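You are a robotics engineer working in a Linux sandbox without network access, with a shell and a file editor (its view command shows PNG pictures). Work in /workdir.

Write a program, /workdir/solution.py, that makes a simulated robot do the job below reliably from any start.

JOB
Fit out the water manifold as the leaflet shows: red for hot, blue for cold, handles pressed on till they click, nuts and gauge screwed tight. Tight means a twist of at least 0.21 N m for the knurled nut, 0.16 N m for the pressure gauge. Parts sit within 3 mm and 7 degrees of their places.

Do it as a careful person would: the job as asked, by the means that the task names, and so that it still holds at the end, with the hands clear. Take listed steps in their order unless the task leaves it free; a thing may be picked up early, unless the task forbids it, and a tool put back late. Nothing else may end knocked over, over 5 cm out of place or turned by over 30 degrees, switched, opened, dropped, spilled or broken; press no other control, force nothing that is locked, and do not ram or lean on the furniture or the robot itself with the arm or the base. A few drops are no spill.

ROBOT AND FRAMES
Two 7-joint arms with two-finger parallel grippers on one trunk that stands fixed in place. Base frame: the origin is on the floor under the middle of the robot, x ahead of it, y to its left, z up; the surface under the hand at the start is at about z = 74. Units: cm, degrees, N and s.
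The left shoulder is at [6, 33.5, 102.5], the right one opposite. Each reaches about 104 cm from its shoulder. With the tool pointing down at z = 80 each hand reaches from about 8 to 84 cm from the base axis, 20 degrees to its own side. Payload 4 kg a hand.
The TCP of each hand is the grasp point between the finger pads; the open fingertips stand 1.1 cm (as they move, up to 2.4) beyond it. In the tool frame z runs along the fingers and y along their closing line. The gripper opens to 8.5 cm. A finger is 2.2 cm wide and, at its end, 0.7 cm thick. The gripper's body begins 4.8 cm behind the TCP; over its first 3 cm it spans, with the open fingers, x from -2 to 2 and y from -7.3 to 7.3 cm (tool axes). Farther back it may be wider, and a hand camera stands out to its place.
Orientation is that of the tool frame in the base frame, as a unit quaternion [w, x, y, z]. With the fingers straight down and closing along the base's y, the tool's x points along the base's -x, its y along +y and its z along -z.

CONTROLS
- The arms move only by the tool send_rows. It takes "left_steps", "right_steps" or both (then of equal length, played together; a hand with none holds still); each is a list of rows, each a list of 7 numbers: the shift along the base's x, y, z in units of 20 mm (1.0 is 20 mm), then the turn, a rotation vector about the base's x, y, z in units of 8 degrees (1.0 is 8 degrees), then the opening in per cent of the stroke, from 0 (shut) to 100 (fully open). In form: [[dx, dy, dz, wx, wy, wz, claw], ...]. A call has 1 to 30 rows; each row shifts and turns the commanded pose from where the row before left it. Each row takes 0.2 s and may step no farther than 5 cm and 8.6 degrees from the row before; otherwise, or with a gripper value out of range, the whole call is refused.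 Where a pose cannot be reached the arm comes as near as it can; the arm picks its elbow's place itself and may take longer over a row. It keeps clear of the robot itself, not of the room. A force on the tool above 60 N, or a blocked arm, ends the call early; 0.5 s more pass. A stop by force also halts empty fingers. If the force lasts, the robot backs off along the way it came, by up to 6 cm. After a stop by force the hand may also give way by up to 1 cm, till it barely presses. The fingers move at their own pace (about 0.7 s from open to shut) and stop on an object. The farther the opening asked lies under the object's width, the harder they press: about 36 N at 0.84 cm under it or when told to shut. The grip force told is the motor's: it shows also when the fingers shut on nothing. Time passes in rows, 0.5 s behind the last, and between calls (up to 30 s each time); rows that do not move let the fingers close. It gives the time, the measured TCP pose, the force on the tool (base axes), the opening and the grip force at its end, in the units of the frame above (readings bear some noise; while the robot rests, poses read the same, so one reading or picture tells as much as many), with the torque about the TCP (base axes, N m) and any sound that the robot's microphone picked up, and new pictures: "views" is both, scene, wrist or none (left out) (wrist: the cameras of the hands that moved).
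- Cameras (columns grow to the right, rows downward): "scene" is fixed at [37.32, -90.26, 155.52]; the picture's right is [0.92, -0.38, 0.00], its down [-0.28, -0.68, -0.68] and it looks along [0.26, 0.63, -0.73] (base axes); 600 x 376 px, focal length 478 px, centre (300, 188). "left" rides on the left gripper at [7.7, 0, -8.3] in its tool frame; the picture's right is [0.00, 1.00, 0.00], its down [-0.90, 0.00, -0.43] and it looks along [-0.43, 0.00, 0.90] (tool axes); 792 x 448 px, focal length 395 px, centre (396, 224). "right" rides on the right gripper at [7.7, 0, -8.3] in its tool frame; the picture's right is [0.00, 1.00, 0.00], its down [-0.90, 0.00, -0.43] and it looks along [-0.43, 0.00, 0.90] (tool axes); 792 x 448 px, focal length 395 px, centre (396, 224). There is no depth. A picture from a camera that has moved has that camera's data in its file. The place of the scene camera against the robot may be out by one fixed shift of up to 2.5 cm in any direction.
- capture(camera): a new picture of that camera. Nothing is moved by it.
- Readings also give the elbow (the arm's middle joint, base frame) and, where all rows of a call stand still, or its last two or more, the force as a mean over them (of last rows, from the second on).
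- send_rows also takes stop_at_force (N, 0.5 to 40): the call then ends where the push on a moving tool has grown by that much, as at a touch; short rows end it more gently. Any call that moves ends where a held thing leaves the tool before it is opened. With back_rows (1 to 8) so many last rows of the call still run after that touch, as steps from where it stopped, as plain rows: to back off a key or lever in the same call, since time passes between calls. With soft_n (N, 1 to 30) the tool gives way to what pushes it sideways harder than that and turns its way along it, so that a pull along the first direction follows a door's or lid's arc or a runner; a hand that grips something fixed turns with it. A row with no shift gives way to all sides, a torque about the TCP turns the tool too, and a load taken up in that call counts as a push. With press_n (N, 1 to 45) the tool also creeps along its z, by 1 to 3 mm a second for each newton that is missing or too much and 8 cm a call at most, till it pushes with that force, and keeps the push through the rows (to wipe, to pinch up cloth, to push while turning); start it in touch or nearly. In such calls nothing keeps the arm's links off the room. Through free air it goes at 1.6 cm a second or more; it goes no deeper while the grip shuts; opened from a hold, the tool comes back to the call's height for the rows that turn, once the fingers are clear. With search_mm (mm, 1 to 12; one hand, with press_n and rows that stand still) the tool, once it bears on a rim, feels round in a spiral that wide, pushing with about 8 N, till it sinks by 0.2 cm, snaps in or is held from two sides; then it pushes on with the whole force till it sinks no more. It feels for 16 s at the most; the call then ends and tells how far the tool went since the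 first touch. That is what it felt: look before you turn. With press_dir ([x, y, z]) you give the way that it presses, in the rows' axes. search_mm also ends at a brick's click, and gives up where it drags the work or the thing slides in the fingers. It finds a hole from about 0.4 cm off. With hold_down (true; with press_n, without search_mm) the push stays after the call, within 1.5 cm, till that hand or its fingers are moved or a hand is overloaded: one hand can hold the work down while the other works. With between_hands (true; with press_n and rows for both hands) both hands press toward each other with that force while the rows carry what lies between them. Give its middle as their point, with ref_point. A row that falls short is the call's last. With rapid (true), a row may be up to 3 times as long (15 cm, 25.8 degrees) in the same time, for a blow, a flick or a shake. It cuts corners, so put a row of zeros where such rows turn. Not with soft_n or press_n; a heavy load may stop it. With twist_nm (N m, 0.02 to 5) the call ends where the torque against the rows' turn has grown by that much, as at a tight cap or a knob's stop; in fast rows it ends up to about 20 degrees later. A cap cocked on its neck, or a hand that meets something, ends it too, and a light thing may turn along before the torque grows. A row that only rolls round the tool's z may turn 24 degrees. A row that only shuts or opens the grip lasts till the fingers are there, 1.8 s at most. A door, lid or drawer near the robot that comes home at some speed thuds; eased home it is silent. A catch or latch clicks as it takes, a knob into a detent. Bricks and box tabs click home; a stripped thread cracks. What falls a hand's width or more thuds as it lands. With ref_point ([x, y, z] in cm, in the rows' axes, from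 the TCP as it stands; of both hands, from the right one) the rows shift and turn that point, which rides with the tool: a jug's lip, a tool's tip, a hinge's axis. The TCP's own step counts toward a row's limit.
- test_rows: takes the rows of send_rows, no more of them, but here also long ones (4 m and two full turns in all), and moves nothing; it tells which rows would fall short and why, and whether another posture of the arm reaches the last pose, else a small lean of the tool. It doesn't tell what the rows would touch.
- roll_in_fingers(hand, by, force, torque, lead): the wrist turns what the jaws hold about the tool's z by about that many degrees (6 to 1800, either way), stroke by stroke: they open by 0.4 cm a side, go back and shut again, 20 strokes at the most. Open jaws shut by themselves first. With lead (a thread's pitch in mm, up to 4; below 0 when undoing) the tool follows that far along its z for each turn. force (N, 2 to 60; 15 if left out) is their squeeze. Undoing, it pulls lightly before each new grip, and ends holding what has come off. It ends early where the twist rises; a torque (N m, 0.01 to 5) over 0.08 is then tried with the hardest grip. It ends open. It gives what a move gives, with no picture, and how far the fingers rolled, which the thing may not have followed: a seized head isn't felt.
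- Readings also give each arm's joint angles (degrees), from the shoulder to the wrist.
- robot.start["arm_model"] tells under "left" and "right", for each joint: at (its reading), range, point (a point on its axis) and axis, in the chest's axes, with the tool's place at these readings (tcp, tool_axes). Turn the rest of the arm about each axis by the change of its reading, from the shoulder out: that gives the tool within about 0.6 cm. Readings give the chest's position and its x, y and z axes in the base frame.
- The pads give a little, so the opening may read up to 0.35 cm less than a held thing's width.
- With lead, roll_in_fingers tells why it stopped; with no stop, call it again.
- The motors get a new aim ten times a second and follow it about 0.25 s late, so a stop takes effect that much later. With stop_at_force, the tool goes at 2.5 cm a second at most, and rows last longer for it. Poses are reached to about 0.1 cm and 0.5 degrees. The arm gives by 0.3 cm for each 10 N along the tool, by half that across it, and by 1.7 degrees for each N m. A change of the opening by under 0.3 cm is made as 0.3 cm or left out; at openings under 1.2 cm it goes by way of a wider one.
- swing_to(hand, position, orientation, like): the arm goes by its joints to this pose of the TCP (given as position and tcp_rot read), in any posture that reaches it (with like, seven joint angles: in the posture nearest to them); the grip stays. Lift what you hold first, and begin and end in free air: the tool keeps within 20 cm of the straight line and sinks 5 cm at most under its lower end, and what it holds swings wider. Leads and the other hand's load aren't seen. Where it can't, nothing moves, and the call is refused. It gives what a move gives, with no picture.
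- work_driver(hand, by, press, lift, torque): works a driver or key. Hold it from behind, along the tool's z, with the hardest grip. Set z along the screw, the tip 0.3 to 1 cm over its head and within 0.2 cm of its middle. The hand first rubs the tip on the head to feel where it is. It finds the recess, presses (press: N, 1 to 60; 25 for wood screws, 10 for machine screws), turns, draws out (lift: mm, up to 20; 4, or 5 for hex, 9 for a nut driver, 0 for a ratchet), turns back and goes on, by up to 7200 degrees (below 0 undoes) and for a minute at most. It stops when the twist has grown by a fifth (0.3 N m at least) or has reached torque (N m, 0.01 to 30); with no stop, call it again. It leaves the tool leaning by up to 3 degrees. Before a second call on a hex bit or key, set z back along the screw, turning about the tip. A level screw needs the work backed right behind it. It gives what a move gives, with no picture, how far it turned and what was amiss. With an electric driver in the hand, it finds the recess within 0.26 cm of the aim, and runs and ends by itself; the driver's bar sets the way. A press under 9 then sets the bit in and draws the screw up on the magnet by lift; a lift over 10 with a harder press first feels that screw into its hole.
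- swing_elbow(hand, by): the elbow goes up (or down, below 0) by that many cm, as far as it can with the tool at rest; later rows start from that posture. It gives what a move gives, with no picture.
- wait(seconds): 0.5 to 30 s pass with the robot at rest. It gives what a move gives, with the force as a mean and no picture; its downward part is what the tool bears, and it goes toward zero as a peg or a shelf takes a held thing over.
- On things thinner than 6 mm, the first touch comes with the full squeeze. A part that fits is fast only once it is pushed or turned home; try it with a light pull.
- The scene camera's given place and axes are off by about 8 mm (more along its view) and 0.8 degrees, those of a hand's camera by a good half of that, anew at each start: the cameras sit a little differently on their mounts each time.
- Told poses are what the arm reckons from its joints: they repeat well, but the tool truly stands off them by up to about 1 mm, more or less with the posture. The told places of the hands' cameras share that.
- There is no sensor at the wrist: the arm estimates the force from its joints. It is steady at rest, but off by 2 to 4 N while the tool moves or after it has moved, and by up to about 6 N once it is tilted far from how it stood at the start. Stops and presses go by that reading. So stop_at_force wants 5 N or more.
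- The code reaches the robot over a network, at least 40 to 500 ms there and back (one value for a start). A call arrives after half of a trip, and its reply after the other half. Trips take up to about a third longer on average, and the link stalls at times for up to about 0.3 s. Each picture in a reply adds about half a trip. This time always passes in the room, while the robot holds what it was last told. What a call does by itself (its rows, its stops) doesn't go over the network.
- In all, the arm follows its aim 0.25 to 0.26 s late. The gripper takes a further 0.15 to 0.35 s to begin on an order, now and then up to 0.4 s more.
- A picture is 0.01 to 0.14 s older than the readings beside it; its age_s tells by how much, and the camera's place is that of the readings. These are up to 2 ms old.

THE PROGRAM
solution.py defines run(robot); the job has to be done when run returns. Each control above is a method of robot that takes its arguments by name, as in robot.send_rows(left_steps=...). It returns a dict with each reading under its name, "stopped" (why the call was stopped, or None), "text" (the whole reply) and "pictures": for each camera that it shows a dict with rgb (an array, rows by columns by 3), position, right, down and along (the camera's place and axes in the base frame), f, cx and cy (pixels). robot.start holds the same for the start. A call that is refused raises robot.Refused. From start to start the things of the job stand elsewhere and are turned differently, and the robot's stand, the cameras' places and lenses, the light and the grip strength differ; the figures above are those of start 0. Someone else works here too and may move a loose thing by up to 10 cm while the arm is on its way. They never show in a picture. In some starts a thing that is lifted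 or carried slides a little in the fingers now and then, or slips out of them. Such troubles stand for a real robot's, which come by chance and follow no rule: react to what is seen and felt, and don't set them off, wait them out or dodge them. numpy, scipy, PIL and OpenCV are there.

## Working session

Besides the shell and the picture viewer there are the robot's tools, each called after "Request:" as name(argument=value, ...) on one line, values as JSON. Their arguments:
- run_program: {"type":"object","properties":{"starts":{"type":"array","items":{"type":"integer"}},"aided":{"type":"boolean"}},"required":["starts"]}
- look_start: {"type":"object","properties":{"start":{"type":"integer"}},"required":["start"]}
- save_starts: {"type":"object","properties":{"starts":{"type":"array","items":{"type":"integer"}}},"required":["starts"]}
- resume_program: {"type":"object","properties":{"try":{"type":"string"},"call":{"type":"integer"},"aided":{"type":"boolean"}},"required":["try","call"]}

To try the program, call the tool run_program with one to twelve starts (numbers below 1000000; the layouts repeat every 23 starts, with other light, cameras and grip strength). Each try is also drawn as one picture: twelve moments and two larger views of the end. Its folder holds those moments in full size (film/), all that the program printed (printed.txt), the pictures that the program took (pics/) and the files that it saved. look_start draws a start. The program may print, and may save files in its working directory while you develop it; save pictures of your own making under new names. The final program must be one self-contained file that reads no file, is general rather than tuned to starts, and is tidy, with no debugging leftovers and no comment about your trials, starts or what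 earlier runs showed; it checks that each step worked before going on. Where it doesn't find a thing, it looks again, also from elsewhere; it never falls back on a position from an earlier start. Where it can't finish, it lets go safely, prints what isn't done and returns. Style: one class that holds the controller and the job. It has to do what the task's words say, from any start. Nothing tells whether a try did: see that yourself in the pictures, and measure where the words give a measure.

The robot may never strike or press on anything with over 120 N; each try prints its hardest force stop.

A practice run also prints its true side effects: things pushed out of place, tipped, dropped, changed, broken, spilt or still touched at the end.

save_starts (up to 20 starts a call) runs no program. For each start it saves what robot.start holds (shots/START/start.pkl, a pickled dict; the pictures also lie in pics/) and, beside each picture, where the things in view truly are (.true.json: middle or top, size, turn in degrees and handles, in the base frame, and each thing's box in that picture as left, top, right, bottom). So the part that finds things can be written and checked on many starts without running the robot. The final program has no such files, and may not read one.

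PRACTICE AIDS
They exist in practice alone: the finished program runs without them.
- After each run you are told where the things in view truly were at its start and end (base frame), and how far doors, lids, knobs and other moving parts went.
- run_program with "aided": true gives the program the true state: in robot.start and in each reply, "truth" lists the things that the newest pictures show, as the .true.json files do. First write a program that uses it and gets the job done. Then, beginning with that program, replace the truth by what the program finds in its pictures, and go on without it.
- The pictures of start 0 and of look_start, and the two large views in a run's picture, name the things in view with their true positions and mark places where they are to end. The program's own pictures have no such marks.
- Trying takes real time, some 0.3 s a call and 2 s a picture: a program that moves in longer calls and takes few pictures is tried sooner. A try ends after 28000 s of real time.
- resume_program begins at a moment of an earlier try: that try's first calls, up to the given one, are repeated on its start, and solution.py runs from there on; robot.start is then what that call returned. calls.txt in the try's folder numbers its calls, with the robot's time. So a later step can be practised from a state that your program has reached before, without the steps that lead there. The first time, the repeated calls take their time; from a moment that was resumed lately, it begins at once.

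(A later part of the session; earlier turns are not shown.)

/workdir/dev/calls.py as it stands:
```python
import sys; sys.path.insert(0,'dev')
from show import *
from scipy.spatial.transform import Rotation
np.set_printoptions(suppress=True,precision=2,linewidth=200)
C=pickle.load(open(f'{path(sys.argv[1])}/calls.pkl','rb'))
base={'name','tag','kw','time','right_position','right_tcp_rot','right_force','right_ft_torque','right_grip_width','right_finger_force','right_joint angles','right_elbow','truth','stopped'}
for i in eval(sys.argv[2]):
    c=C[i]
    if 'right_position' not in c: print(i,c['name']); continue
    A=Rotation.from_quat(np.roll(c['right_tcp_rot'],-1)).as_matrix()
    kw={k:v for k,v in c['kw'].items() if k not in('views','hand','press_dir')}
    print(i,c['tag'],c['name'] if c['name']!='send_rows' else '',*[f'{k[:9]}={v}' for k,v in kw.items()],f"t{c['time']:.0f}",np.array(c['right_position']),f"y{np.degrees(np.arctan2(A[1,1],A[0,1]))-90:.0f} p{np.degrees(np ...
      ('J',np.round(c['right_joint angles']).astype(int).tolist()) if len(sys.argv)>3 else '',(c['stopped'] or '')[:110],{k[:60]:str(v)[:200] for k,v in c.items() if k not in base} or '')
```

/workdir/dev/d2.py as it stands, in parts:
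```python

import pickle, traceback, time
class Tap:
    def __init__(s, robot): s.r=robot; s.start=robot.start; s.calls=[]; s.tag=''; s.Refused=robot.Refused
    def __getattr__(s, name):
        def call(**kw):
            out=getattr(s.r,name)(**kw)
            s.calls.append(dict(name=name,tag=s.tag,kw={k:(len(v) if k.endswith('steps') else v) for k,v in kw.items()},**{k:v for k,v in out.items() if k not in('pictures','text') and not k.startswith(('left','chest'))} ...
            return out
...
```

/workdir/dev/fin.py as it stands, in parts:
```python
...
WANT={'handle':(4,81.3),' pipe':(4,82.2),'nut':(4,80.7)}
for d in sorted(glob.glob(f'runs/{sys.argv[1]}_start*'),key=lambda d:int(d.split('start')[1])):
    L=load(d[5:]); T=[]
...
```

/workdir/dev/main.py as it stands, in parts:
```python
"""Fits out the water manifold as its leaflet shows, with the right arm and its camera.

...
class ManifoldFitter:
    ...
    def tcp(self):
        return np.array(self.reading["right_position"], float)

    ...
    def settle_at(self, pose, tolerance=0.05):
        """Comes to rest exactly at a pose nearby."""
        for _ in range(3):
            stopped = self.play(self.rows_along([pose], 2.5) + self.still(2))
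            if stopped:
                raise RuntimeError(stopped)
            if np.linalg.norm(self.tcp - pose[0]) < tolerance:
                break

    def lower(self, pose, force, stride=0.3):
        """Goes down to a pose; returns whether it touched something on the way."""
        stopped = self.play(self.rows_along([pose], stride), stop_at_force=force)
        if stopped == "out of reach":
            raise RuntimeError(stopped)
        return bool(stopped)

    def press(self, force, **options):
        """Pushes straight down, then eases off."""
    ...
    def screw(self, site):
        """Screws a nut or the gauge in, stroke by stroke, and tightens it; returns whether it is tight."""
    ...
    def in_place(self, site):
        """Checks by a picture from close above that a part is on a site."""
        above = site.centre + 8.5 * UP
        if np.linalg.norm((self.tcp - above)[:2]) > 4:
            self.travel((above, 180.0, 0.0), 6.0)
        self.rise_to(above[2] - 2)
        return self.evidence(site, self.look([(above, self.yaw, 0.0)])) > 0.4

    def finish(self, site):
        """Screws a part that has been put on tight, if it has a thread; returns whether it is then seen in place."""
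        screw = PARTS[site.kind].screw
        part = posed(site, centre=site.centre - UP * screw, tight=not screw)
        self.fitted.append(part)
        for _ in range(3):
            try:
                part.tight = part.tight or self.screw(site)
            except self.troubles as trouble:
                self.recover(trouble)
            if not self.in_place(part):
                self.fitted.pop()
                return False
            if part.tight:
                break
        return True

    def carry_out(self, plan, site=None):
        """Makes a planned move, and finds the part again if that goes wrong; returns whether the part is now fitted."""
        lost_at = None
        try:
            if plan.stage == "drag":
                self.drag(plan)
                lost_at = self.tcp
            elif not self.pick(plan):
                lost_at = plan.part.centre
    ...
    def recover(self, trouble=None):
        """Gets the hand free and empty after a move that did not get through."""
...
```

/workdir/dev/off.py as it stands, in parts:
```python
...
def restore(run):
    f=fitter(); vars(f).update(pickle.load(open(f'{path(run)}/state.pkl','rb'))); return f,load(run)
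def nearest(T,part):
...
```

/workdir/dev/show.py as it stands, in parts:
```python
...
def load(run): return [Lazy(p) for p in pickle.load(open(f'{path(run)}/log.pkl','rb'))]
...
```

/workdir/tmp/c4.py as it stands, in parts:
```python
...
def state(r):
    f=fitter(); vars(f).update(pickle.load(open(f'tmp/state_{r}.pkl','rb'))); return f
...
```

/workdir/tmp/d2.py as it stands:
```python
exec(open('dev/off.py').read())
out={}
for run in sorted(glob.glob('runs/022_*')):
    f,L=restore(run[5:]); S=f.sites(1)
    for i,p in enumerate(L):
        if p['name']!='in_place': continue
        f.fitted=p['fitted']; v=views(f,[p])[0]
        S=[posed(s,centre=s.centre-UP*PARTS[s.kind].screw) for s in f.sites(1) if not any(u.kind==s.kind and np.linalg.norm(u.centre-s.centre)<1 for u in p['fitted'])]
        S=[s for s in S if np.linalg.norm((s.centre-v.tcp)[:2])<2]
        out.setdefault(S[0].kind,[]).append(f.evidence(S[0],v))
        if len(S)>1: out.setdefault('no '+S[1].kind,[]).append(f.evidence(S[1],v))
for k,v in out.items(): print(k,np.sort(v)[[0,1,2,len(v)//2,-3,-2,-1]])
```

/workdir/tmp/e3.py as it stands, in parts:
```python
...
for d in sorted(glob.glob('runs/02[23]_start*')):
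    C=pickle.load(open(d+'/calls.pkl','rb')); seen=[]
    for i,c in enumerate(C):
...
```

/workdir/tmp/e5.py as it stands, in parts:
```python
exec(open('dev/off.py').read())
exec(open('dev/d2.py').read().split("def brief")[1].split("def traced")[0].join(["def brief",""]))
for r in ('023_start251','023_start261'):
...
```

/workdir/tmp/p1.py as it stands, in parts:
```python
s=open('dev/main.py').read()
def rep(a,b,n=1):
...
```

Request:
run_program(starts=[288,290,291,292,293,295], aided=true)

```text
start 288: the program ran to its end; ended at 9072 s after 4858 calls; force stops 0; side effects: pex pipe2 on the floor; picture: runs/024_start288/film.png
truly, at the start (base frame, cm): red pipe middle [50.5, 3.7, 78.1], turned -90.0 degrees; ferrule middle [51.5, -17.2, 74.5], turned -178.0 degrees; red pipe middle [60.5, 3.7, 78.1], turned -90.0 degrees; ferrule middle [60.8, -42.8, 74.5], turned -149.0 degrees; blue pipe middle [65.5, 3.7, 78.1], turned -90.0 degrees; ferrule middle [75.8, -31.7, 74.5], turned 81.0 degrees; blue pipe middle [55.5, 3.7, 78.1], turned -90.0 degrees; ferrule middle [46.2, -26.6, 74.5], turned -97.0 degrees; knurled nut middle [44.9, -4.7, 75.2], turned 12.0 degrees; red valve handle middle [41.7, -44.3, 74.8], turned -103.0 degrees; knurled nut middle [56.8, 10.8, 75.2], turned 104.0 degrees; red valve handle middle [35.8, -46.9, 74.8], turned -2.0 degrees; knurled nut middle [40.4, -20.3, 75.2], turned 88.0 degrees; blue valve handle middle [52.3, -26.6, 74.8], turned 143.0 degrees; knurled nut middle [63.4, 10.9, 75.2], turned -68.0 degrees; blue valve handle middle [70.5, -50.0, 74.8], turned -92.0 degrees
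truly, at the end (base frame, cm): red pipe middle [60.7, -41.3, 74.8], turned 109.0 degrees; ferrule middle [51.5, -17.2, 74.5], turned -178.0 degrees; red pipe middle [57.5, -19.3, 82.2], turned -104.0 degrees; ferrule middle [60.8, -43.2, 74.5], turned -147.0 degrees; blue pipe middle [-49.9, -72.8, 0.8], turned 87.0 degrees; ferrule middle [75.8, -31.7, 74.5], turned 81.0 degrees; blue pipe middle [57.5, -34.3, 82.2], turned 148.0 degrees; ferrule middle [46.2, -26.6, 74.5], turned -97.0 degrees; knurled nut middle [44.9, -4.7, 75.2], turned 12.0 degrees; red valve handle middle [45.9, -36.0, 75.2], turned 90.0 degrees; knurled nut middle [56.8, 10.8, 75.2], turned 104.0 degrees; red valve handle middle [59.6, -14.3, 77.0], turned -85.0 degrees; knurled nut middle [40.4, -20.3, 75.2], turned 88.0 degrees; blue valve handle middle [52.3, -26.6, 74.8], turned 143.0 degrees; knurled nut middle [63.4, 10.9, 75.2], turned -68.0 degrees; blue valve handle middle [44.8, -13.0, 74.8], turned -100.0 degrees
Not done: the red handle at [ 63.3 -12.7  81.3]
Not done: the red handle at [ 63.3 -19.3  81.3]
Not done: the blue handle at [ 63.3 -27.7  81.3]
Not done: the blue handle at [ 63.3 -34.3  81.3]
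Not done: the plain gauge at [ 68.  -23.5  82.2]
Not done: the red pipe at [ 57.5 -12.7  82.2]
Not done: the red pipe at [ 57.5 -19.3  82.2]
Not done: the blue pipe at [ 57.5 -27.7  82.2]
Not done: the blue pipe at [ 57.5 -34.3  82.2]
Not done: the brass ferrule at [ 57.5 -12.7  81. ]
Not done: the brass ferrule at [ 57.5 -19.3  81. ]
Not done: the brass ferrule at [ 57.5 -27.7  81. ]
Not done: the brass ferrule at [ 57.5 -34.3  81. ]
Not done: the plain nut at [ 57.5 -12.7  81.2]
Not done: the plain nut at [ 57.5 -19.3  81.2]
Not done: the plain nut at [ 57.5 -27.7  81.2]
Not done: the plain nut at [ 57.5 -34.3  81.2]

start 290: the program ran to its end; ended at 7742 s after 4230 calls; force stops 0; side effects: none; picture: runs/024_start290/film.png
truly, at the start (base frame, cm): red pipe middle [50.5, 3.7, 78.1], turned -90.0 degrees; ferrule middle [58.6, -41.0, 74.5], turned -17.0 degrees; red pipe middle [60.5, 3.7, 78.1], turned -90.0 degrees; ferrule middle [54.3, -54.8, 74.5], turned -40.0 degrees; blue pipe middle [65.5, 3.7, 78.1], turned -90.0 degrees; ferrule middle [50.6, -50.3, 74.5], turned -150.0 degrees; blue pipe middle [55.5, 3.7, 78.1], turned -90.0 degrees; ferrule middle [47.4, -21.3, 74.5], turned 44.0 degrees; knurled nut middle [50.8, -28.9, 75.2], turned 7.0 degrees; red valve handle middle [72.8, -47.6, 74.8], turned 150.0 degrees; knurled nut middle [53.8, -3.0, 75.2], turned -22.0 degrees; red valve handle middle [52.2, -44.6, 74.8], turned -146.0 degrees; knurled nut middle [46.1, -2.6, 75.2], turned 69.0 degrees; blue valve handle middle [37.5, -46.2, 74.8], turned -27.0 degrees; knurled nut middle [43.9, 5.0, 75.2], turned -152.0 degrees; blue valve handle middle [88.0, -48.8, 74.8], turned -121.0 degrees
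truly, at the end (base frame, cm): red pipe middle [52.5, -32.3, 76.0], turned 97.0 degrees; ferrule middle [58.4, -41.1, 74.5], turned -16.0 degrees; red pipe middle [45.9, -12.2, 74.8], turned 90.0 degrees; ferrule middle [54.3, -54.8, 74.5], turned -40.0 degrees; blue pipe middle [57.5, -34.3, 82.2], turned -171.0 degrees; ferrule middle [50.6, -50.3, 74.5], turned -150.0 degrees; blue pipe middle [63.1, -43.8, 74.8], turned -178.0 degrees; ferrule middle [47.4, -21.3, 74.5], turned 44.0 degrees; knurled nut middle [47.2, -28.6, 75.2], turned 3.0 degrees; red valve handle middle [63.3, -19.3, 81.3], turned -90.0 degrees; knurled nut middle [53.8, -3.0, 75.2], turned -22.0 degrees; red valve handle middle [62.6, -31.0, 76.6], turned 6.0 degrees; knurled nut middle [46.1, -2.6, 75.2], turned 69.0 degrees; blue valve handle middle [63.3, -34.3, 81.3], turned -90.0 degrees; knurled nut middle [43.9, 5.0, 75.2], turned -152.0 degrees; blue valve handle middle [88.0, -48.8, 74.8], turned -121.0 degrees
Not done: the red handle at [ 63.3 -12.8  81.3]
Not done: the red handle at [ 63.3 -19.4  81.3]
Not done: the blue handle at [ 63.3 -27.8  81.3]
Not done: the blue handle at [ 63.3 -34.4  81.3]
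Not done: the plain gauge at [ 68.  -23.6  82.2]
Not done: the red pipe at [ 57.5 -12.8  82.2]
Not done: the red pipe at [ 57.5 -19.4  82.2]
Not done: the blue pipe at [ 57.5 -27.8  82.2]
Not done: the blue pipe at [ 57.4 -34.4  82.2]
Not done: the brass ferrule at [ 57.5 -12.8  81. ]
Not done: the brass ferrule at [ 57.5 -19.4  81. ]
Not done: the brass ferrule at [ 57.5 -27.8  81. ]
Not done: the brass ferrule at [ 57.4 -34.4  81. ]
Not done: the plain nut at [ 57.5 -12.8  81.2]
Not done: the plain nut at [ 57.5 -19.4  81.2]
Not done: the plain nut at [ 57.5 -27.8  81.2]
Not done: the plain nut at [ 57.4 -34.4  81.2]

start 291: the program ran to its end; ended at 9628 s after 4966 calls; force stops 0; side effects: none; picture: runs/024_start291/film.png
truly, at the start (base frame, cm): red pipe middle [50.5, 8.7, 78.1], turned -90.0 degrees; ferrule middle [76.7, -43.7, 74.5], turned -132.0 degrees; red pipe middle [60.5, 8.7, 78.1], turned -90.0 degrees; ferrule middle [49.3, -22.3, 74.5], turned -115.0 degrees; blue pipe middle [65.5, 8.7, 78.1], turned -90.0 degrees; ferrule middle [41.2, -33.1, 74.5], turned -105.0 degrees; blue pipe middle [55.5, 8.7, 78.1], turned -90.0 degrees; ferrule middle [58.6, -41.6, 74.5], turned -35.0 degrees; knurled nut middle [80.3, 10.7, 75.2], turned -170.0 degrees; red valve handle middle [43.9, -40.5, 74.8], turned -109.0 degrees; knurled nut middle [75.4, 1.6, 75.2], turned -93.0 degrees; red valve handle middle [75.4, -28.5, 74.8], turned 93.0 degrees; knurled nut middle [53.6, 1.8, 75.2], turned -96.0 degrees; blue valve handle middle [47.0, -48.8, 74.8], turned 96.0 degrees; knurled nut middle [64.5, 14.0, 75.2], turned 172.0 degrees; blue valve handle middle [64.1, -46.1, 74.8], turned 84.0 degrees
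truly, at the end (base frame, cm): red pipe middle [57.5, -14.3, 82.2], turned -100.0 degrees; ferrule middle [76.7, -43.7, 74.5], turned -132.0 degrees; red pipe middle [61.5, -16.9, 76.6], turned 65.0 degrees; ferrule middle [49.3, -22.3, 74.5], turned -115.0 degrees; blue pipe middle [62.7, -40.3, 74.8], turned 84.0 degrees; ferrule middle [41.2, -33.1, 74.5], turned -105.0 degrees; blue pipe middle [57.5, -29.3, 82.2], turned -72.0 degrees; ferrule middle [58.6, -41.7, 74.5], turned -34.0 degrees; knurled nut middle [80.3, 10.7, 75.2], turned -170.0 degrees; red valve handle middle [61.1, -26.0, 76.6], turned 155.0 degrees; knurled nut middle [75.4, 1.6, 75.2], turned -93.0 degrees; knurled nut middle [53.6, 1.8, 75.2], turned -96.0 degrees; blue valve handle middle [63.3, -29.3, 81.3], turned 90.0 degrees; knurled nut middle [64.5, 14.0, 75.2], turned 172.0 degrees; blue valve handle middle [57.4, -26.7, 77.1], turned -86.0 degrees; pressure gauge middle [68.0, -18.5, 82.1], turned -157.0 degrees
Not done: the red handle at [63.3 -7.7 81.3]
Not done: the red handle at [ 63.3 -14.3  81.3]
Not done: the blue handle at [ 63.3 -22.7  81.3]
Not done: the blue handle at [ 63.3 -29.3  81.3]
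Not done: the plain gauge at [ 68.  -18.5  82.2]
Not done: the red pipe at [57.5 -7.7 82.2]
Not done: the red pipe at [ 57.5 -14.3  82.2]
Not done: the blue pipe at [ 57.5 -22.7  82.2]
Not done: the blue pipe at [ 57.5 -29.3  82.2]
Not done: the brass ferrule at [57.5 -7.7 81. ]
Not done: the brass ferrule at [ 57.5 -14.3  81. ]
Not done: the brass ferrule at [ 57.5 -22.7  81. ]
Not done: the brass ferrule at [ 57.5 -29.3  81. ]
Not done: the plain nut at [57.5 -7.7 81.2]
Not done: the plain nut at [ 57.5 -14.3  81.2]
Not done: the plain nut at [ 57.5 -22.7  81.2]
Not done: the plain nut at [ 57.5 -29.3  81.2]

start 292: the program ran to its end; ended at 9656 s after 4712 calls; force stops 0; side effects: none; picture: runs/024_start292/film.png
truly, at the start (base frame, cm): red pipe middle [50.5, 3.7, 78.1], turned -90.0 degrees; ferrule middle [76.3, -35.7, 74.5], turned 67.0 degrees; red pipe middle [60.5, 3.7, 78.1], turned -90.0 degrees; ferrule middle [41.3, -21.7, 74.5], turned -18.0 degrees; blue pipe middle [65.5, 3.7, 78.1], turned -90.0 degrees; ferrule middle [40.6, -31.7, 74.5], turned -162.0 degrees; blue pipe middle [55.5, 3.7, 78.1], turned -90.0 degrees; ferrule middle [36.6, -36.3, 74.5], turned -131.0 degrees; knurled nut middle [75.1, -15.7, 75.2], turned -3.0 degrees; red valve handle middle [54.1, -40.3, 74.8], turned -159.0 degrees; knurled nut middle [48.6, -24.5, 75.2], turned -134.0 degrees; red valve handle middle [75.7, -44.1, 74.8], turned -100.0 degrees; knurled nut middle [85.8, 5.7, 75.2], turned -50.0 degrees; blue valve handle middle [48.2, -31.2, 74.8], turned 160.0 degrees; knurled nut middle [33.1, -3.3, 75.2], turned 51.0 degrees; blue valve handle middle [60.8, -49.3, 74.8], turned 13.0 degrees
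truly, at the end (base frame, cm): red pipe middle [57.5, -19.3, 82.2], turned -103.0 degrees; ferrule middle [76.3, -35.7, 74.5], turned 67.0 degrees; red pipe middle [57.2, -42.4, 74.8], turned 156.0 degrees; ferrule middle [41.3, -21.7, 74.5], turned -18.0 degrees; blue pipe middle [44.1, -34.4, 74.8], turned -93.0 degrees; ferrule middle [40.6, -31.7, 74.5], turned -162.0 degrees; blue pipe middle [57.5, -34.3, 82.2], turned -101.0 degrees; ferrule middle [36.6, -36.3, 74.5], turned -131.0 degrees; knurled nut middle [75.1, -15.7, 75.2], turned -3.0 degrees; red valve handle middle [45.8, -13.2, 75.2], turned -90.0 degrees; knurled nut middle [40.1, -24.5, 75.2], turned -122.0 degrees; red valve handle middle [60.9, -17.0, 77.3], turned 145.0 degrees; knurled nut middle [85.8, 5.7, 75.2], turned -50.0 degrees; blue valve handle middle [63.7, -16.2, 77.3], turned -6.0 degrees; knurled nut middle [33.1, -3.3, 75.2], turned 51.0 degrees; blue valve handle middle [63.3, -34.3, 81.3], turned -90.0 degrees
Not done: the red handle at [ 63.3 -12.7  81.3]
Not done: the red handle at [ 63.3 -19.3  81.3]
Not done: the blue handle at [ 63.3 -27.7  81.3]
Not done: the blue handle at [ 63.3 -34.3  81.3]
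Not done: the plain gauge at [ 68.  -23.5  82.2]
Not done: the red pipe at [ 57.5 -12.7  82.2]
Not done: the red pipe at [ 57.5 -19.3  82.2]
Not done: the blue pipe at [ 57.5 -27.7  82.2]
Not done: the blue pipe at [ 57.5 -34.3  82.2]
Not done: the brass ferrule at [ 57.5 -12.7  81. ]
Not done: the brass ferrule at [ 57.5 -19.3  81. ]
Not done: the brass ferrule at [ 57.5 -27.7  81. ]
Not done: the brass ferrule at [ 57.5 -34.3  81. ]
Not done: the plain nut at [ 57.5 -12.7  81.2]
Not done: the plain nut at [ 57.5 -19.3  81.2]
Not done: the plain nut at [ 57.5 -27.7  81.2]
Not done: the plain nut at [ 57.5 -34.3  81.2]

start 293: the program ran to its end; ended at 9796 s after 5306 calls; force stops 0; side effects: pex gauge on the floor; picture: runs/024_start293/film.png
truly, at the start (base frame, cm): red pipe middle [55.5, 8.7, 78.1], turned -90.0 degrees; ferrule middle [52.5, -27.4, 74.5], turned -6.0 degrees; red pipe middle [65.5, 8.7, 78.1], turned -90.0 degrees; ferrule middle [75.3, -38.3, 74.5], turned -101.0 degrees; blue pipe middle [70.5, 8.7, 78.1], turned -90.0 degrees; ferrule middle [60.7, -48.2, 74.5], turned -133.0 degrees; blue pipe middle [60.5, 8.7, 78.1], turned -90.0 degrees; ferrule middle [52.5, -42.4, 74.5], turned 40.0 degrees; knurled nut middle [49.2, -7.9, 75.2], turned -101.0 degrees; red valve handle middle [73.5, -47.1, 74.8], turned 119.0 degrees; knurled nut middle [39.8, -8.6, 75.2], turned -96.0 degrees; red valve handle middle [79.1, -19.4, 74.8], turned 112.0 degrees; knurled nut middle [68.3, 0.9, 75.2], turned 148.0 degrees; blue valve handle middle [49.0, -33.3, 74.8], turned 76.0 degrees; knurled nut middle [63.0, 14.5, 75.2], turned -147.0 degrees; blue valve handle middle [81.3, -45.5, 74.8], turned 176.0 degrees
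truly, at the end (base frame, cm): 
Not done: the red handle at [68.3 -7.7 81.3]
Not done: the red handle at [ 68.3 -14.3  81.3]
Not done: the blue handle at [ 68.3 -22.7  81.3]
Not done: the blue handle at [ 68.3 -29.3  81.3]
Not done: the plain gauge at [ 73.  -18.5  82.2]
Not done: the red pipe at [62.5 -7.7 82.2]
Not done: the red pipe at [ 62.5 -14.3  82.2]
Not done: the blue pipe at [ 62.5 -22.7  82.2]
Not done: the blue pipe at [ 62.5 -29.3  82.2]
Not done: the brass ferrule at [62.5 -7.7 81. ]
Not done: the brass ferrule at [ 62.5 -14.3  81. ]
Not done: the brass ferrule at [ 62.5 -22.7  81. ]
Not done: the brass ferrule at [ 62.5 -29.3  81. ]
Not done: the plain nut at [62.5 -7.7 81.2]
Not done: the plain nut at [ 62.5 -14.3  81.2]
Not done: the plain nut at [ 62.5 -22.7  81.2]
Not done: the plain nut at [ 62.5 -29.3  81.2]

start 295: the program ran to its end; ended at 10609 s after 5114 calls; force stops 1, the hardest at 60 N; side effects: none; picture: runs/024_start295/film.png
truly, at the start (base frame, cm): red pipe middle [55.5, 3.7, 78.1], turned -90.0 degrees; ferrule middle [39.7, -37.3, 74.5], turned 155.0 degrees; red pipe middle [65.5, 3.7, 78.1], turned -90.0 degrees; ferrule middle [70.7, -53.4, 74.5], turned 63.0 degrees; blue pipe middle [70.5, 3.7, 78.1], turned -90.0 degrees; ferrule middle [51.1, -41.1, 74.5], turned 85.0 degrees; blue pipe middle [60.5, 3.7, 78.1], turned -90.0 degrees; ferrule middle [50.3, -33.7, 74.5], turned 136.0 degrees; knurled nut middle [44.1, -20.6, 75.2], turned 124.0 degrees; red valve handle middle [59.7, -46.4, 74.8], turned -166.0 degrees; knurled nut middle [84.9, 10.4, 75.2], turned -125.0 degrees; red valve handle middle [74.1, -44.0, 74.8], turned 46.0 degrees; knurled nut middle [48.4, -28.3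, 75.2], turned 102.0 degrees; blue valve handle middle [52.0, -20.0, 74.8], turned 115.0 degrees; knurled nut middle [81.4, -31.5, 75.2], turned 153.0 degrees; blue valve handle middle [81.0, -40.1, 74.8], turned -29.0 degrees
truly, at the end (base frame, cm): red pipe middle [69.2, -30.7, 77.9], turned 122.0 degrees; ferrule middle [39.7, -37.3, 74.5], turned 155.0 degrees; red pipe middle [62.5, -19.3, 82.2], turned 65.0 degrees; ferrule middle [70.7, -53.4, 74.5], turned 63.0 degrees; blue pipe middle [62.5, -34.3, 82.2], turned 3.0 degrees; ferrule middle [51.1, -41.1, 74.5], turned 85.0 degrees; blue pipe middle [75.4, -1.6, 74.8], turned 32.0 degrees; ferrule middle [50.3, -33.7, 74.5], turned 136.0 degrees; knurled nut middle [44.1, -20.6, 75.2], turned 124.0 degrees; red valve handle middle [65.8, -29.9, 77.0], turned 97.0 degrees; knurled nut middle [84.9, 10.4, 75.2], turned -125.0 degrees; red valve handle middle [68.3, -19.3, 81.3], turned -90.0 degrees; knurled nut middle [48.4, -28.3, 75.2], turned 102.0 degrees; blue valve handle middle [68.3, -34.3, 81.3], turned -90.0 degrees; knurled nut middle [81.4, -31.5, 75.2], turned 153.0 degrees; pressure gauge middle [73.0, -23.5, 81.7], turned -31.0 degrees
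Not done: the red handle at [ 68.4 -12.8  81.3]
Not done: the red handle at [ 68.4 -19.4  81.3]
Not done: the blue handle at [ 68.4 -27.8  81.3]
Not done: the blue handle at [ 68.4 -34.4  81.3]
Not done: the plain gauge at [ 73.1 -23.6  82.2]
Not done: the red pipe at [ 62.5 -12.8  82.2]
Not done: the red pipe at [ 62.5 -19.4  82.2]
Not done: the blue pipe at [ 62.5 -27.8  82.2]
Not done: the blue pipe at [ 62.5 -34.4  82.2]
Not done: the brass ferrule at [ 62.5 -12.8  81. ]
Not done: the brass ferrule at [ 62.5 -19.4  81. ]
Not done: the brass ferrule at [ 62.5 -27.8  81. ]
Not done: the brass ferrule at [ 62.5 -34.4  81. ]
Not done: the plain nut at [ 62.5 -12.8  81.2]
Not done: the plain nut at [ 62.5 -19.4  81.2]
Not done: the plain nut at [ 62.5 -27.8  81.2]
Not done: the plain nut at [ 62.5 -34.4  81.2]
```

```bash
cd /workdir; head -24 runs/024_start290/notes.txt | cut -c1-190
```

```text
[14 t56 v12] hot_side  => 1.00 | tcp [ 59.53 -23.78  93.11] w 8.52
[14 t56 v12] clear_up  => None | tcp [ 59.53 -23.78  93.11] w 8.52
[14 t56 v12] study_scene () => None | tcp [ 59.53 -23.78  93.11] w 8.52
[14 t56 v12] plan_rescue () => None | tcp [ 59.53 -23.78  93.11] w 8.52
[14 t56 v12] next_plan (handle[ 63.29 -12.78  81.3 ] l0) => <stand handle[ 52.13 -44.65  74.79] l103 s0.91 hold[33. 45.] sk0 as0 -> [ 61.9 -51.7  76.3][260. -58.]> | tcp [ 59.53 -23.78  93.1
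[21 t76 v13] pick  => True | tcp [ 50.94 -45.44  76.48] w 4.39
[29 t102 v13] set_down  => None | tcp [ 61.87 -51.64  76.12] w 5.59
[29 t102 v13] next_plan (handle[ 63.29 -12.78  81.3 ] l0) => <fit handle[ 62.2  -49.74  75.26] l0 s0.91 hold[170.   0.] sk0 as0 -> [ 63.3 -12.8  83.8][180.  -0.]> | tcp [ 61.87 -51.64  76.12
[39 t123 v14] pick  => True | tcp [ 62.23 -49.77  77.87] w 1.01
[47 t137 v14] press (35) => None | tcp [ 63.28 -12.75  83.86] w 1.01
[47 t137 v14] put_on  => True | tcp [ 63.28 -12.75  83.86] w 1.01
[50 t141 v15] in_place (handle[ 63.29 -12.78  81.3 ] l0) => False | tcp [ 63.32 -12.74  89.75] w 1.68
[50 t141 v15] finish (handle[ 63.29 -12.78  81.3 ] l0) => False | tcp [ 63.32 -12.74  89.75] w 1.68
[54 t150 v18] look_around ([ 63.29 -12.78  81.3 ]) => (nut[ 79.03 -33.14  75.58] l90 s0.38,ferrule[50.14 13.15 74.5 ] l0 s0.35,ferrule[59.03  2.   74.5 ] l0 s0.33,handle[ 64.29 -12.29  76.59
[54 t150 v18] next_plan (handle[ 63.29 -12.78  81.3 ] l0) => <fit handle[ 63.3  -12.78  81.23] l1 s0.84 hold[179.   0.] sk0 as0 -> [ 63.3 -12.8  83.8][180.  -0.]> | tcp [59.76 -9.52 93.61] w
[62 t164 v19] pick  => True | tcp [ 63.26 -12.78  83.83] w 1.01
[69 t172 v19] recover (TESTDROP handle own) => None | tcp [ 63.29 -12.82  91.15] w 2.4
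[73 t182 v22] look_around ([ 63.29 -12.78  85.16]) => (nut[ 79.04 -32.92  75.58] l90 s0.38,ferrule[59.17  1.99 74.5 ] l0 s0.32,ferrule[50.17 13.17 74.5 ] l0 s0.32,handle[ 63.93 -12.27  76.59
[73 t182 v22] next_plan (handle[ 63.29 -12.78  81.3 ] l0) => <fit handle[ 63.3  -12.79  81.29] l0 s0.86 hold[176.   0.] sk0 as0 -> [ 63.3 -12.8  83.8][180.  -0.]> | tcp [59.82 -9.65 93.56] w
[79 t193 v23] pick  => True | tcp [ 63.25 -12.8   83.96] w 1.01
[86 t203 v23] press (35) => None | tcp [ 63.24 -12.77  83.84] w 1.01
[86 t203 v23] put_on  => True | tcp [ 63.24 -12.77  83.84] w 1.01
[89 t207 v24] in_place (handle[ 63.29 -12.78  81.3 ] l0) => False | tcp [ 63.27 -12.82  89.82] w 1.68
[89 t207 v24] finish (handle[ 63.29 -12.78  81.3 ] l0) => False | tcp [ 63.27 -12.82  89.82] w 1.68
```

```bash
cd /workdir; cat > tmp/p2.py <<'E'
s=open('dev/main.py').read()
def rep(a,b,n=1):
    global s
    assert s.count(a)==n,(s.count(a),a)
    s=s.replace(a,b)
rep(s[s.index('        self.fitted.append(part)\n        for _ in range(3):'):s.index('    def carry_out')],'''        for _ in range(3):
            self.fitted.append(part)
            try:
                part.tight = part.tight or self.screw(site)
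            except self.troubles as trouble:
                self.recover(trouble)
            self.fitted.pop()
            if not self.in_place(part):
                return False
            if part.tight:
                break
        self.fitted.append(part)
        return True

''')
open('dev/main.py','w').write(s)
s=open('dev/d2.py').read()
rep("            out=getattr(s.r,name)(**kw)","            if len(s.calls)>LIMIT: raise KeyError('call budget')\n            out=getattr(s.r,name)(**kw)")
rep("import pickle, traceback, time","import pickle, traceback, time\nLIMIT=1200")
open('dev/d2.py','w').write(s)
E
python tmp/p2.py
cat > tmp/e7.py <<'E'
exec(open('dev/off.py').read())
import re
for d in sorted(glob.glob(f'runs/{sys.argv[1]}_start*')):
    C=pickle.load(open(d+'/calls.pkl','rb')); m=pickle.load(open(d+'/state.pkl','rb'))['manifold']
    loc=lambda p:((np.array(p)-m.centre)@m.axes).round(1)
    N=open(d+'/notes.txt').read().split('\n'); n=0
    for k,l in enumerate(N):
        if '] drag' in l and n<int(sys.argv[2]):
            n+=1
            i=int(l[1:].split()[0]); kind=re.search(r'<drag (\w+)',l)[1]; c=np.array(re.search(r'<drag \w+\[(.*?)\]',l)[1].split(),float)
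            def T(rng): return [t for j in rng for t in C[j].get('truth') or [] if kind in t['name']]
            B=T(range(i-1,max(i-40,0),-1)); A=T(range(i,min(i+7,len(C))))
            b=min(B,key=lambda t:round(np.linalg.norm(t['centre']-c)/2),default=None)
            new=[t for t in A if all(np.linalg.norm(np.subtract(t['centre'],u['centre']))>0.3 for u in B[:40]) and np.linalg.norm(t['centre']-c)<20]
            pr=[x for x in C[i-4:i] if 'press_n' in x['kw']]
            print(d[-3:],i,kind,'est',loc(c),'true',b and (loc(b['centre']),b['tilt']),'->',new and (loc(new[0]['centre']),new[0]['tilt']),'tcp',[(loc(x['right_position']),(x['stopped'] or '')[:50]) for x in pr])
E
python tmp/e7.py 024 5 | sed 's/array//g' | cut -c1-250
```

```text
288 2240 pipe est [3.6 8.6 5.2] true (([3.5, 8.5, 5. ]), 75) -> [] tcp []
288 2249 pipe est [3.5 8.4 5.1] true (([3.6, 8.4, 5. ]), 77) -> [] tcp []
288 2257 pipe est [3.6 8.4 5.1] true (([3.7, 8.5, 5. ]), 70) -> [] tcp []
288 2265 pipe est [3.7 8.4 5.1] true (([3.7, 8.4, 5. ]), 78) -> [] tcp []
288 2273 pipe est [3.6 8.4 5.2] true (([3.7, 8.4, 5. ]), 77) -> [] tcp []
290 1854 pipe est [ 3.4 -7.8  3.6] true (([ 2.7, -7.9,  3.5]), 105) -> [] tcp [(([-8.2, -7.2,  4.8]), ''), (([-10.8,  -7.2,   4.2]), '')]
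291 1720 pipe est [5.6 0.9 2.6] true (([4.7, 1.2, 2.6]), 90) -> [] tcp [(([1.8, 0. , 4.5]), 'stopped in row 12 (right hand): the force on the t')]
291 1748 pipe est [5.6 0.7 2.6] true (([5.5, 0.9, 2.6]), 90) -> [] tcp [(([ 1.7, -0.2,  4.4]), 'stopped in row 11 (right hand): the force on the t')]
292 2243 pipe est [ 4.5 -2.5  2.6] true (([ 4.5, -2.6,  2.6]), 90) -> [] tcp [(([-10. ,  -1.3,   2.4]), ''), (([-14.2,  -1.3,   2.4]), '')]
292 2310 handle est [ 2.6 -6.8  3.1] true (([ 2.7, -6.9,  3. ]), 0) -> [] tcp [(([-9.4, -6.8,  2.9]), '')]
292 2319 handle est [6.6 5.7 3.1] true (([5.7, 6.8, 3.3]), 37) -> [] tcp [(([-8.1,  7. ,  2.8]), ''), (([-9.5,  7. ,  2.4]), '')]
292 2346 handle est [ 1.6 -6.4  3.4] true (([ 1.6, -6.5,  3.3]), 37) -> [] tcp [(([-8.6, -6.9,  4.5]), '')]
292 2354 handle est [ 1.6 -6.5  3.4] true (([ 1.6, -6.5,  3.3]), 37) -> [] tcp [(([-7.5, -6.7,  4.3]), '')]
295 973 handle est [ 6.3 -1.6  3. ] true (([ 6.1, -1.6,  3. ]), 0) -> [] tcp [(([ 5.4, -1.6,  6.7]), 'stopped in row 4 (right hand): the force on the to')]
295 984 handle est [ 6.1 -1.7  3. ] true (([ 6.1, -1.6,  3. ]), 0) -> (([6.2, 1.7, 2.6]), 103) tcp [(([-7.8, -1.7,  2.4]), ''), (([-8.2, -1.7,  2.4]), '')]
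295 992 handle est [6.2 1.5 3.6] true (([6.3, 1.6, 3.4]), 62) -> [] tcp []
295 1001 handle est [ 5.  -1.2  3.4] true (([ 5.8, -1.5,  3. ]), 0) -> [] tcp [(([-7.1, -1.6,  2.4]), '')]
295 1011 handle est [ 5.9 -1.6  3. ] true (([ 5.8, -1.5,  3. ]), 0) -> [] tcp [(([-7.6, -1.5,  2.4]), '')]
```

```bash
cd /workdir; python - <<'E'
s=open('tmp/e7.py').read()
s=s.replace("new and (loc(new[0]['centre']),new[0]['tilt'])","sorted({(*loc(t['centre']).tolist(),t['tilt']) for t in A if np.linalg.norm((t['centre']-c)[:2])<14 and t['centre'][2]<80.5 and abs((t['centre']-c)[1])<5})")
open('tmp/e7.py','w').write(s)
E
python tmp/e7.py 024 5 | sed 's/array//g; s/tcp.*//' | cut -c1-200 | tail -13; python dev/calls.py 024_start292 "range(2340,2347)" | cut -c1-150;  python dev/calls.py 024_start291 "range(1715,1721)" | cut -c1-250; python dev/calls.py 024_start288 "range(2236,2241)" | cut -c1-150
```

```text
290 1854 pipe est [ 3.4 -7.8  3.6] true (([ 2.7, -7.9,  3.5]), 105) -> [(-4.9, -8.7, 2.0, 112)] 
291 1720 pipe est [5.6 0.9 2.6] true (([4.7, 1.2, 2.6]), 90) -> [(4.7, 1.2, 2.6, 90)] 
291 1748 pipe est [5.6 0.7 2.6] true (([5.5, 0.9, 2.6]), 90) -> [(4.0, 1.6, 2.6, 90)] 
292 2243 pipe est [ 4.5 -2.5  2.6] true (([ 4.5, -2.6,  2.6]), 90) -> [(2.2, -0.1, 3.7, 70)] 
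292 2310 handle est [ 2.6 -6.8  3.1] true (([ 2.7, -6.9,  3. ]), 0) -> [(1.6, -6.5, 3.3, 37)] 
292 2319 handle est [6.6 5.7 3.1] true (([5.7, 6.8, 3.3]), 37) -> [(5.7, 6.8, 3.3, 37)] 
292 2346 handle est [ 1.6 -6.4  3.4] true (([ 1.6, -6.5,  3.3]), 37) -> [(1.6, -6.5, 3.3, 37), (1.7, -6.5, 3.3, 35)] 
292 2354 handle est [ 1.6 -6.5  3.4] true (([ 1.6, -6.5,  3.3]), 37) -> [(1.6, -6.5, 3.3, 36), (1.6, -6.5, 3.3, 37)] 
295 973 handle est [ 6.3 -1.6  3. ] true (([ 6.1, -1.6,  3. ]), 0) -> [(6.1, -1.6, 3.0, 0), (6.3, 1.6, 3.4, 62)] 
295 984 handle est [ 6.1 -1.7  3. ] true (([ 6.1, -1.6,  3. ]), 0) -> [(5.0, -1.1, 3.3, 37), (5.0, -1.0, 3.3, 37), (6.2, 1.7, 2.6, 103), (6.3, 1.6, 3.4, 62)] 
295 992 handle est [6.2 1.5 3.6] true (([6.3, 1.6, 3.4]), 62) -> [(5.0, -1.1, 3.3, 35), (5.0, -1.1, 3.3, 37), (6.2, 1.7, 2.6, 103)] 
295 1001 handle est [ 5.  -1.2  3.4] true (([ 5.8, -1.5,  3. ]), 0) -> [(5.8, -1.5, 3.0, 0), (6.2, 1.7, 2.6, 103)] 
295 1011 handle est [ 5.9 -1.6  3. ] true (([ 5.8, -1.5,  3. ]), 0) -> [(4.8, -1.0, 3.3, 37), (4.9, -1.1, 3.3, 32), (6.2, 1.7, 2.6, 103)] 
2340 look_around  right_ste=11 t4874 [ 56.63 -14.18  93.65] y-103 p-20.1 w8.52 F [-1. -2.  0.]   {'right_mean force': '[-0.68, -1.66, 0.61]', "right j
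2341 drag swing_elbow by=30 t4879 [ 56.61 -14.15  93.61] y-103 p-20.1 w8.52 F [ 2. -2.  1.]   {'right hand out of reach, approached as far as the arm 
2342 drag  right_ste=14 t4883 [ 60.18 -30.51  84.96] y-180 p0.1 w0.0 F [-1.  1.  2.]   {'right_mean force': '[-0.64, 0.25, 2.14]', "right joints allow
2343 drag  right_ste=12 stop_at_f=6 t4887 [ 60.23 -30.54  81.9 ] y-180 p-0.6 w0.0 F [-1. -1.  2.]  stopped in row 12 (right hand): the force on the to
2344 drag  right_ste=23 press_n=8 stop_at_f=20 t4892 [ 48.94 -30.48  78.49] y-180 p0.2 w0.0 F [ 2. -1.  1.]   {"right joints allow a turn about the to
2345 drag  right_ste=1 t4893 [ 49.03 -30.52  80.52] y-180 p0.3 w0.0 F [-0. -2.  1.]   {"right joints allow a turn about the tool's z of": '[230.0, -24
2346 look_around  right_ste=11 t4896 [ 47.11 -34.81  93.54] y-236 p-19.9 w8.52 F [-1. -3. -1.]   {'right_mean force': '[-0.94, -2.26, -0.14]', "right 
1715 drag swing_elbow by=30 t3319 [ 53.94 -11.18  93.64] y-99 p-19.9 w8.53 F [ 2. -0. -3.]   {'right hand out of reach, approached as far as the arm can': 'row 1'}
1716 drag  right_ste=14 t3323 [ 63.07 -18.3   84.9 ] y-180 p-0.1 w0.0 F [ 1.  1. -2.]   {'right_mean force': '[1.13, 0.66, -1.43]', "right joints allow a turn about the tool's z of": '[190.0, -220.0]'}
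1717 drag  right_ste=20 stop_at_f=6 t3328 [ 63.04 -18.49  79.74] y-180 p0.1 w0.0 F [ 1.  0. -1.]  stopped in row 20 (right hand): the force on the tool changed by as much as was asked; the commanded pose now  {"right joints allow a turn about the too
1718 drag  right_ste=30 press_n=8 stop_at_f=20 t3330 [ 59.26 -18.43  78.46] y-181 p0.3 w0.0 F [ 2.  0. -1.]  stopped in row 12 (right hand): the force on the tool changed by as much as was asked; the commanded pose now  {"right joints allow a turn ab
1719 drag  right_ste=1 t3331 [ 59.28 -18.44  80.55] y-181 p-0.2 w0.0 F [ 1.  1. -2.]   {"right joints allow a turn about the tool's z of": '[200.0, -230.0]'}
1720 look_around  right_ste=2 t3332 [ 59.26 -18.46  84.78] y-181 p-0.2 w0.0 F [ 2.  0. -3.]   {"right joints allow a turn about the tool's z of": '[200.0, -230.0]'}
2236 drag swing_elbow by=30 t4210 [ 54.1  -27.13  93.61] y-118 p-19.9 w8.48 F [-0.  2. -0.]   {'right hand out of reach, approached as far as the arm 
2237 drag  right_ste=12 t4213 [ 61.28 -12.03  84.88] y-180 p0.1 w0.0 F [-1.  1. -0.]   {'right_mean force': '[-1.13, 0.87, -0.65]', "right joints allo
2238 drag  right_ste=7 stop_at_f=6 t4215 [ 61.24 -11.91  82.98] y-180 p-0.2 w0.0 F [-1.  1.  1.]   {"right joints allow a turn about the tool's z of":
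2239 drag  right_ste=1 t4216 [ 61.27 -11.9   85.  ] y-180 p-0.2 w0.0 F [ 0.  0. -1.]   {"right joints allow a turn about the tool's z of": '[190.0, -2
2240 look_around swing_elbow by=30 t4217 [ 61.27 -11.9   84.99] y-180 p-0.1 w0.0 F [ 0.  0. -1.]   {'right hand out of reach, approached as far as the
```

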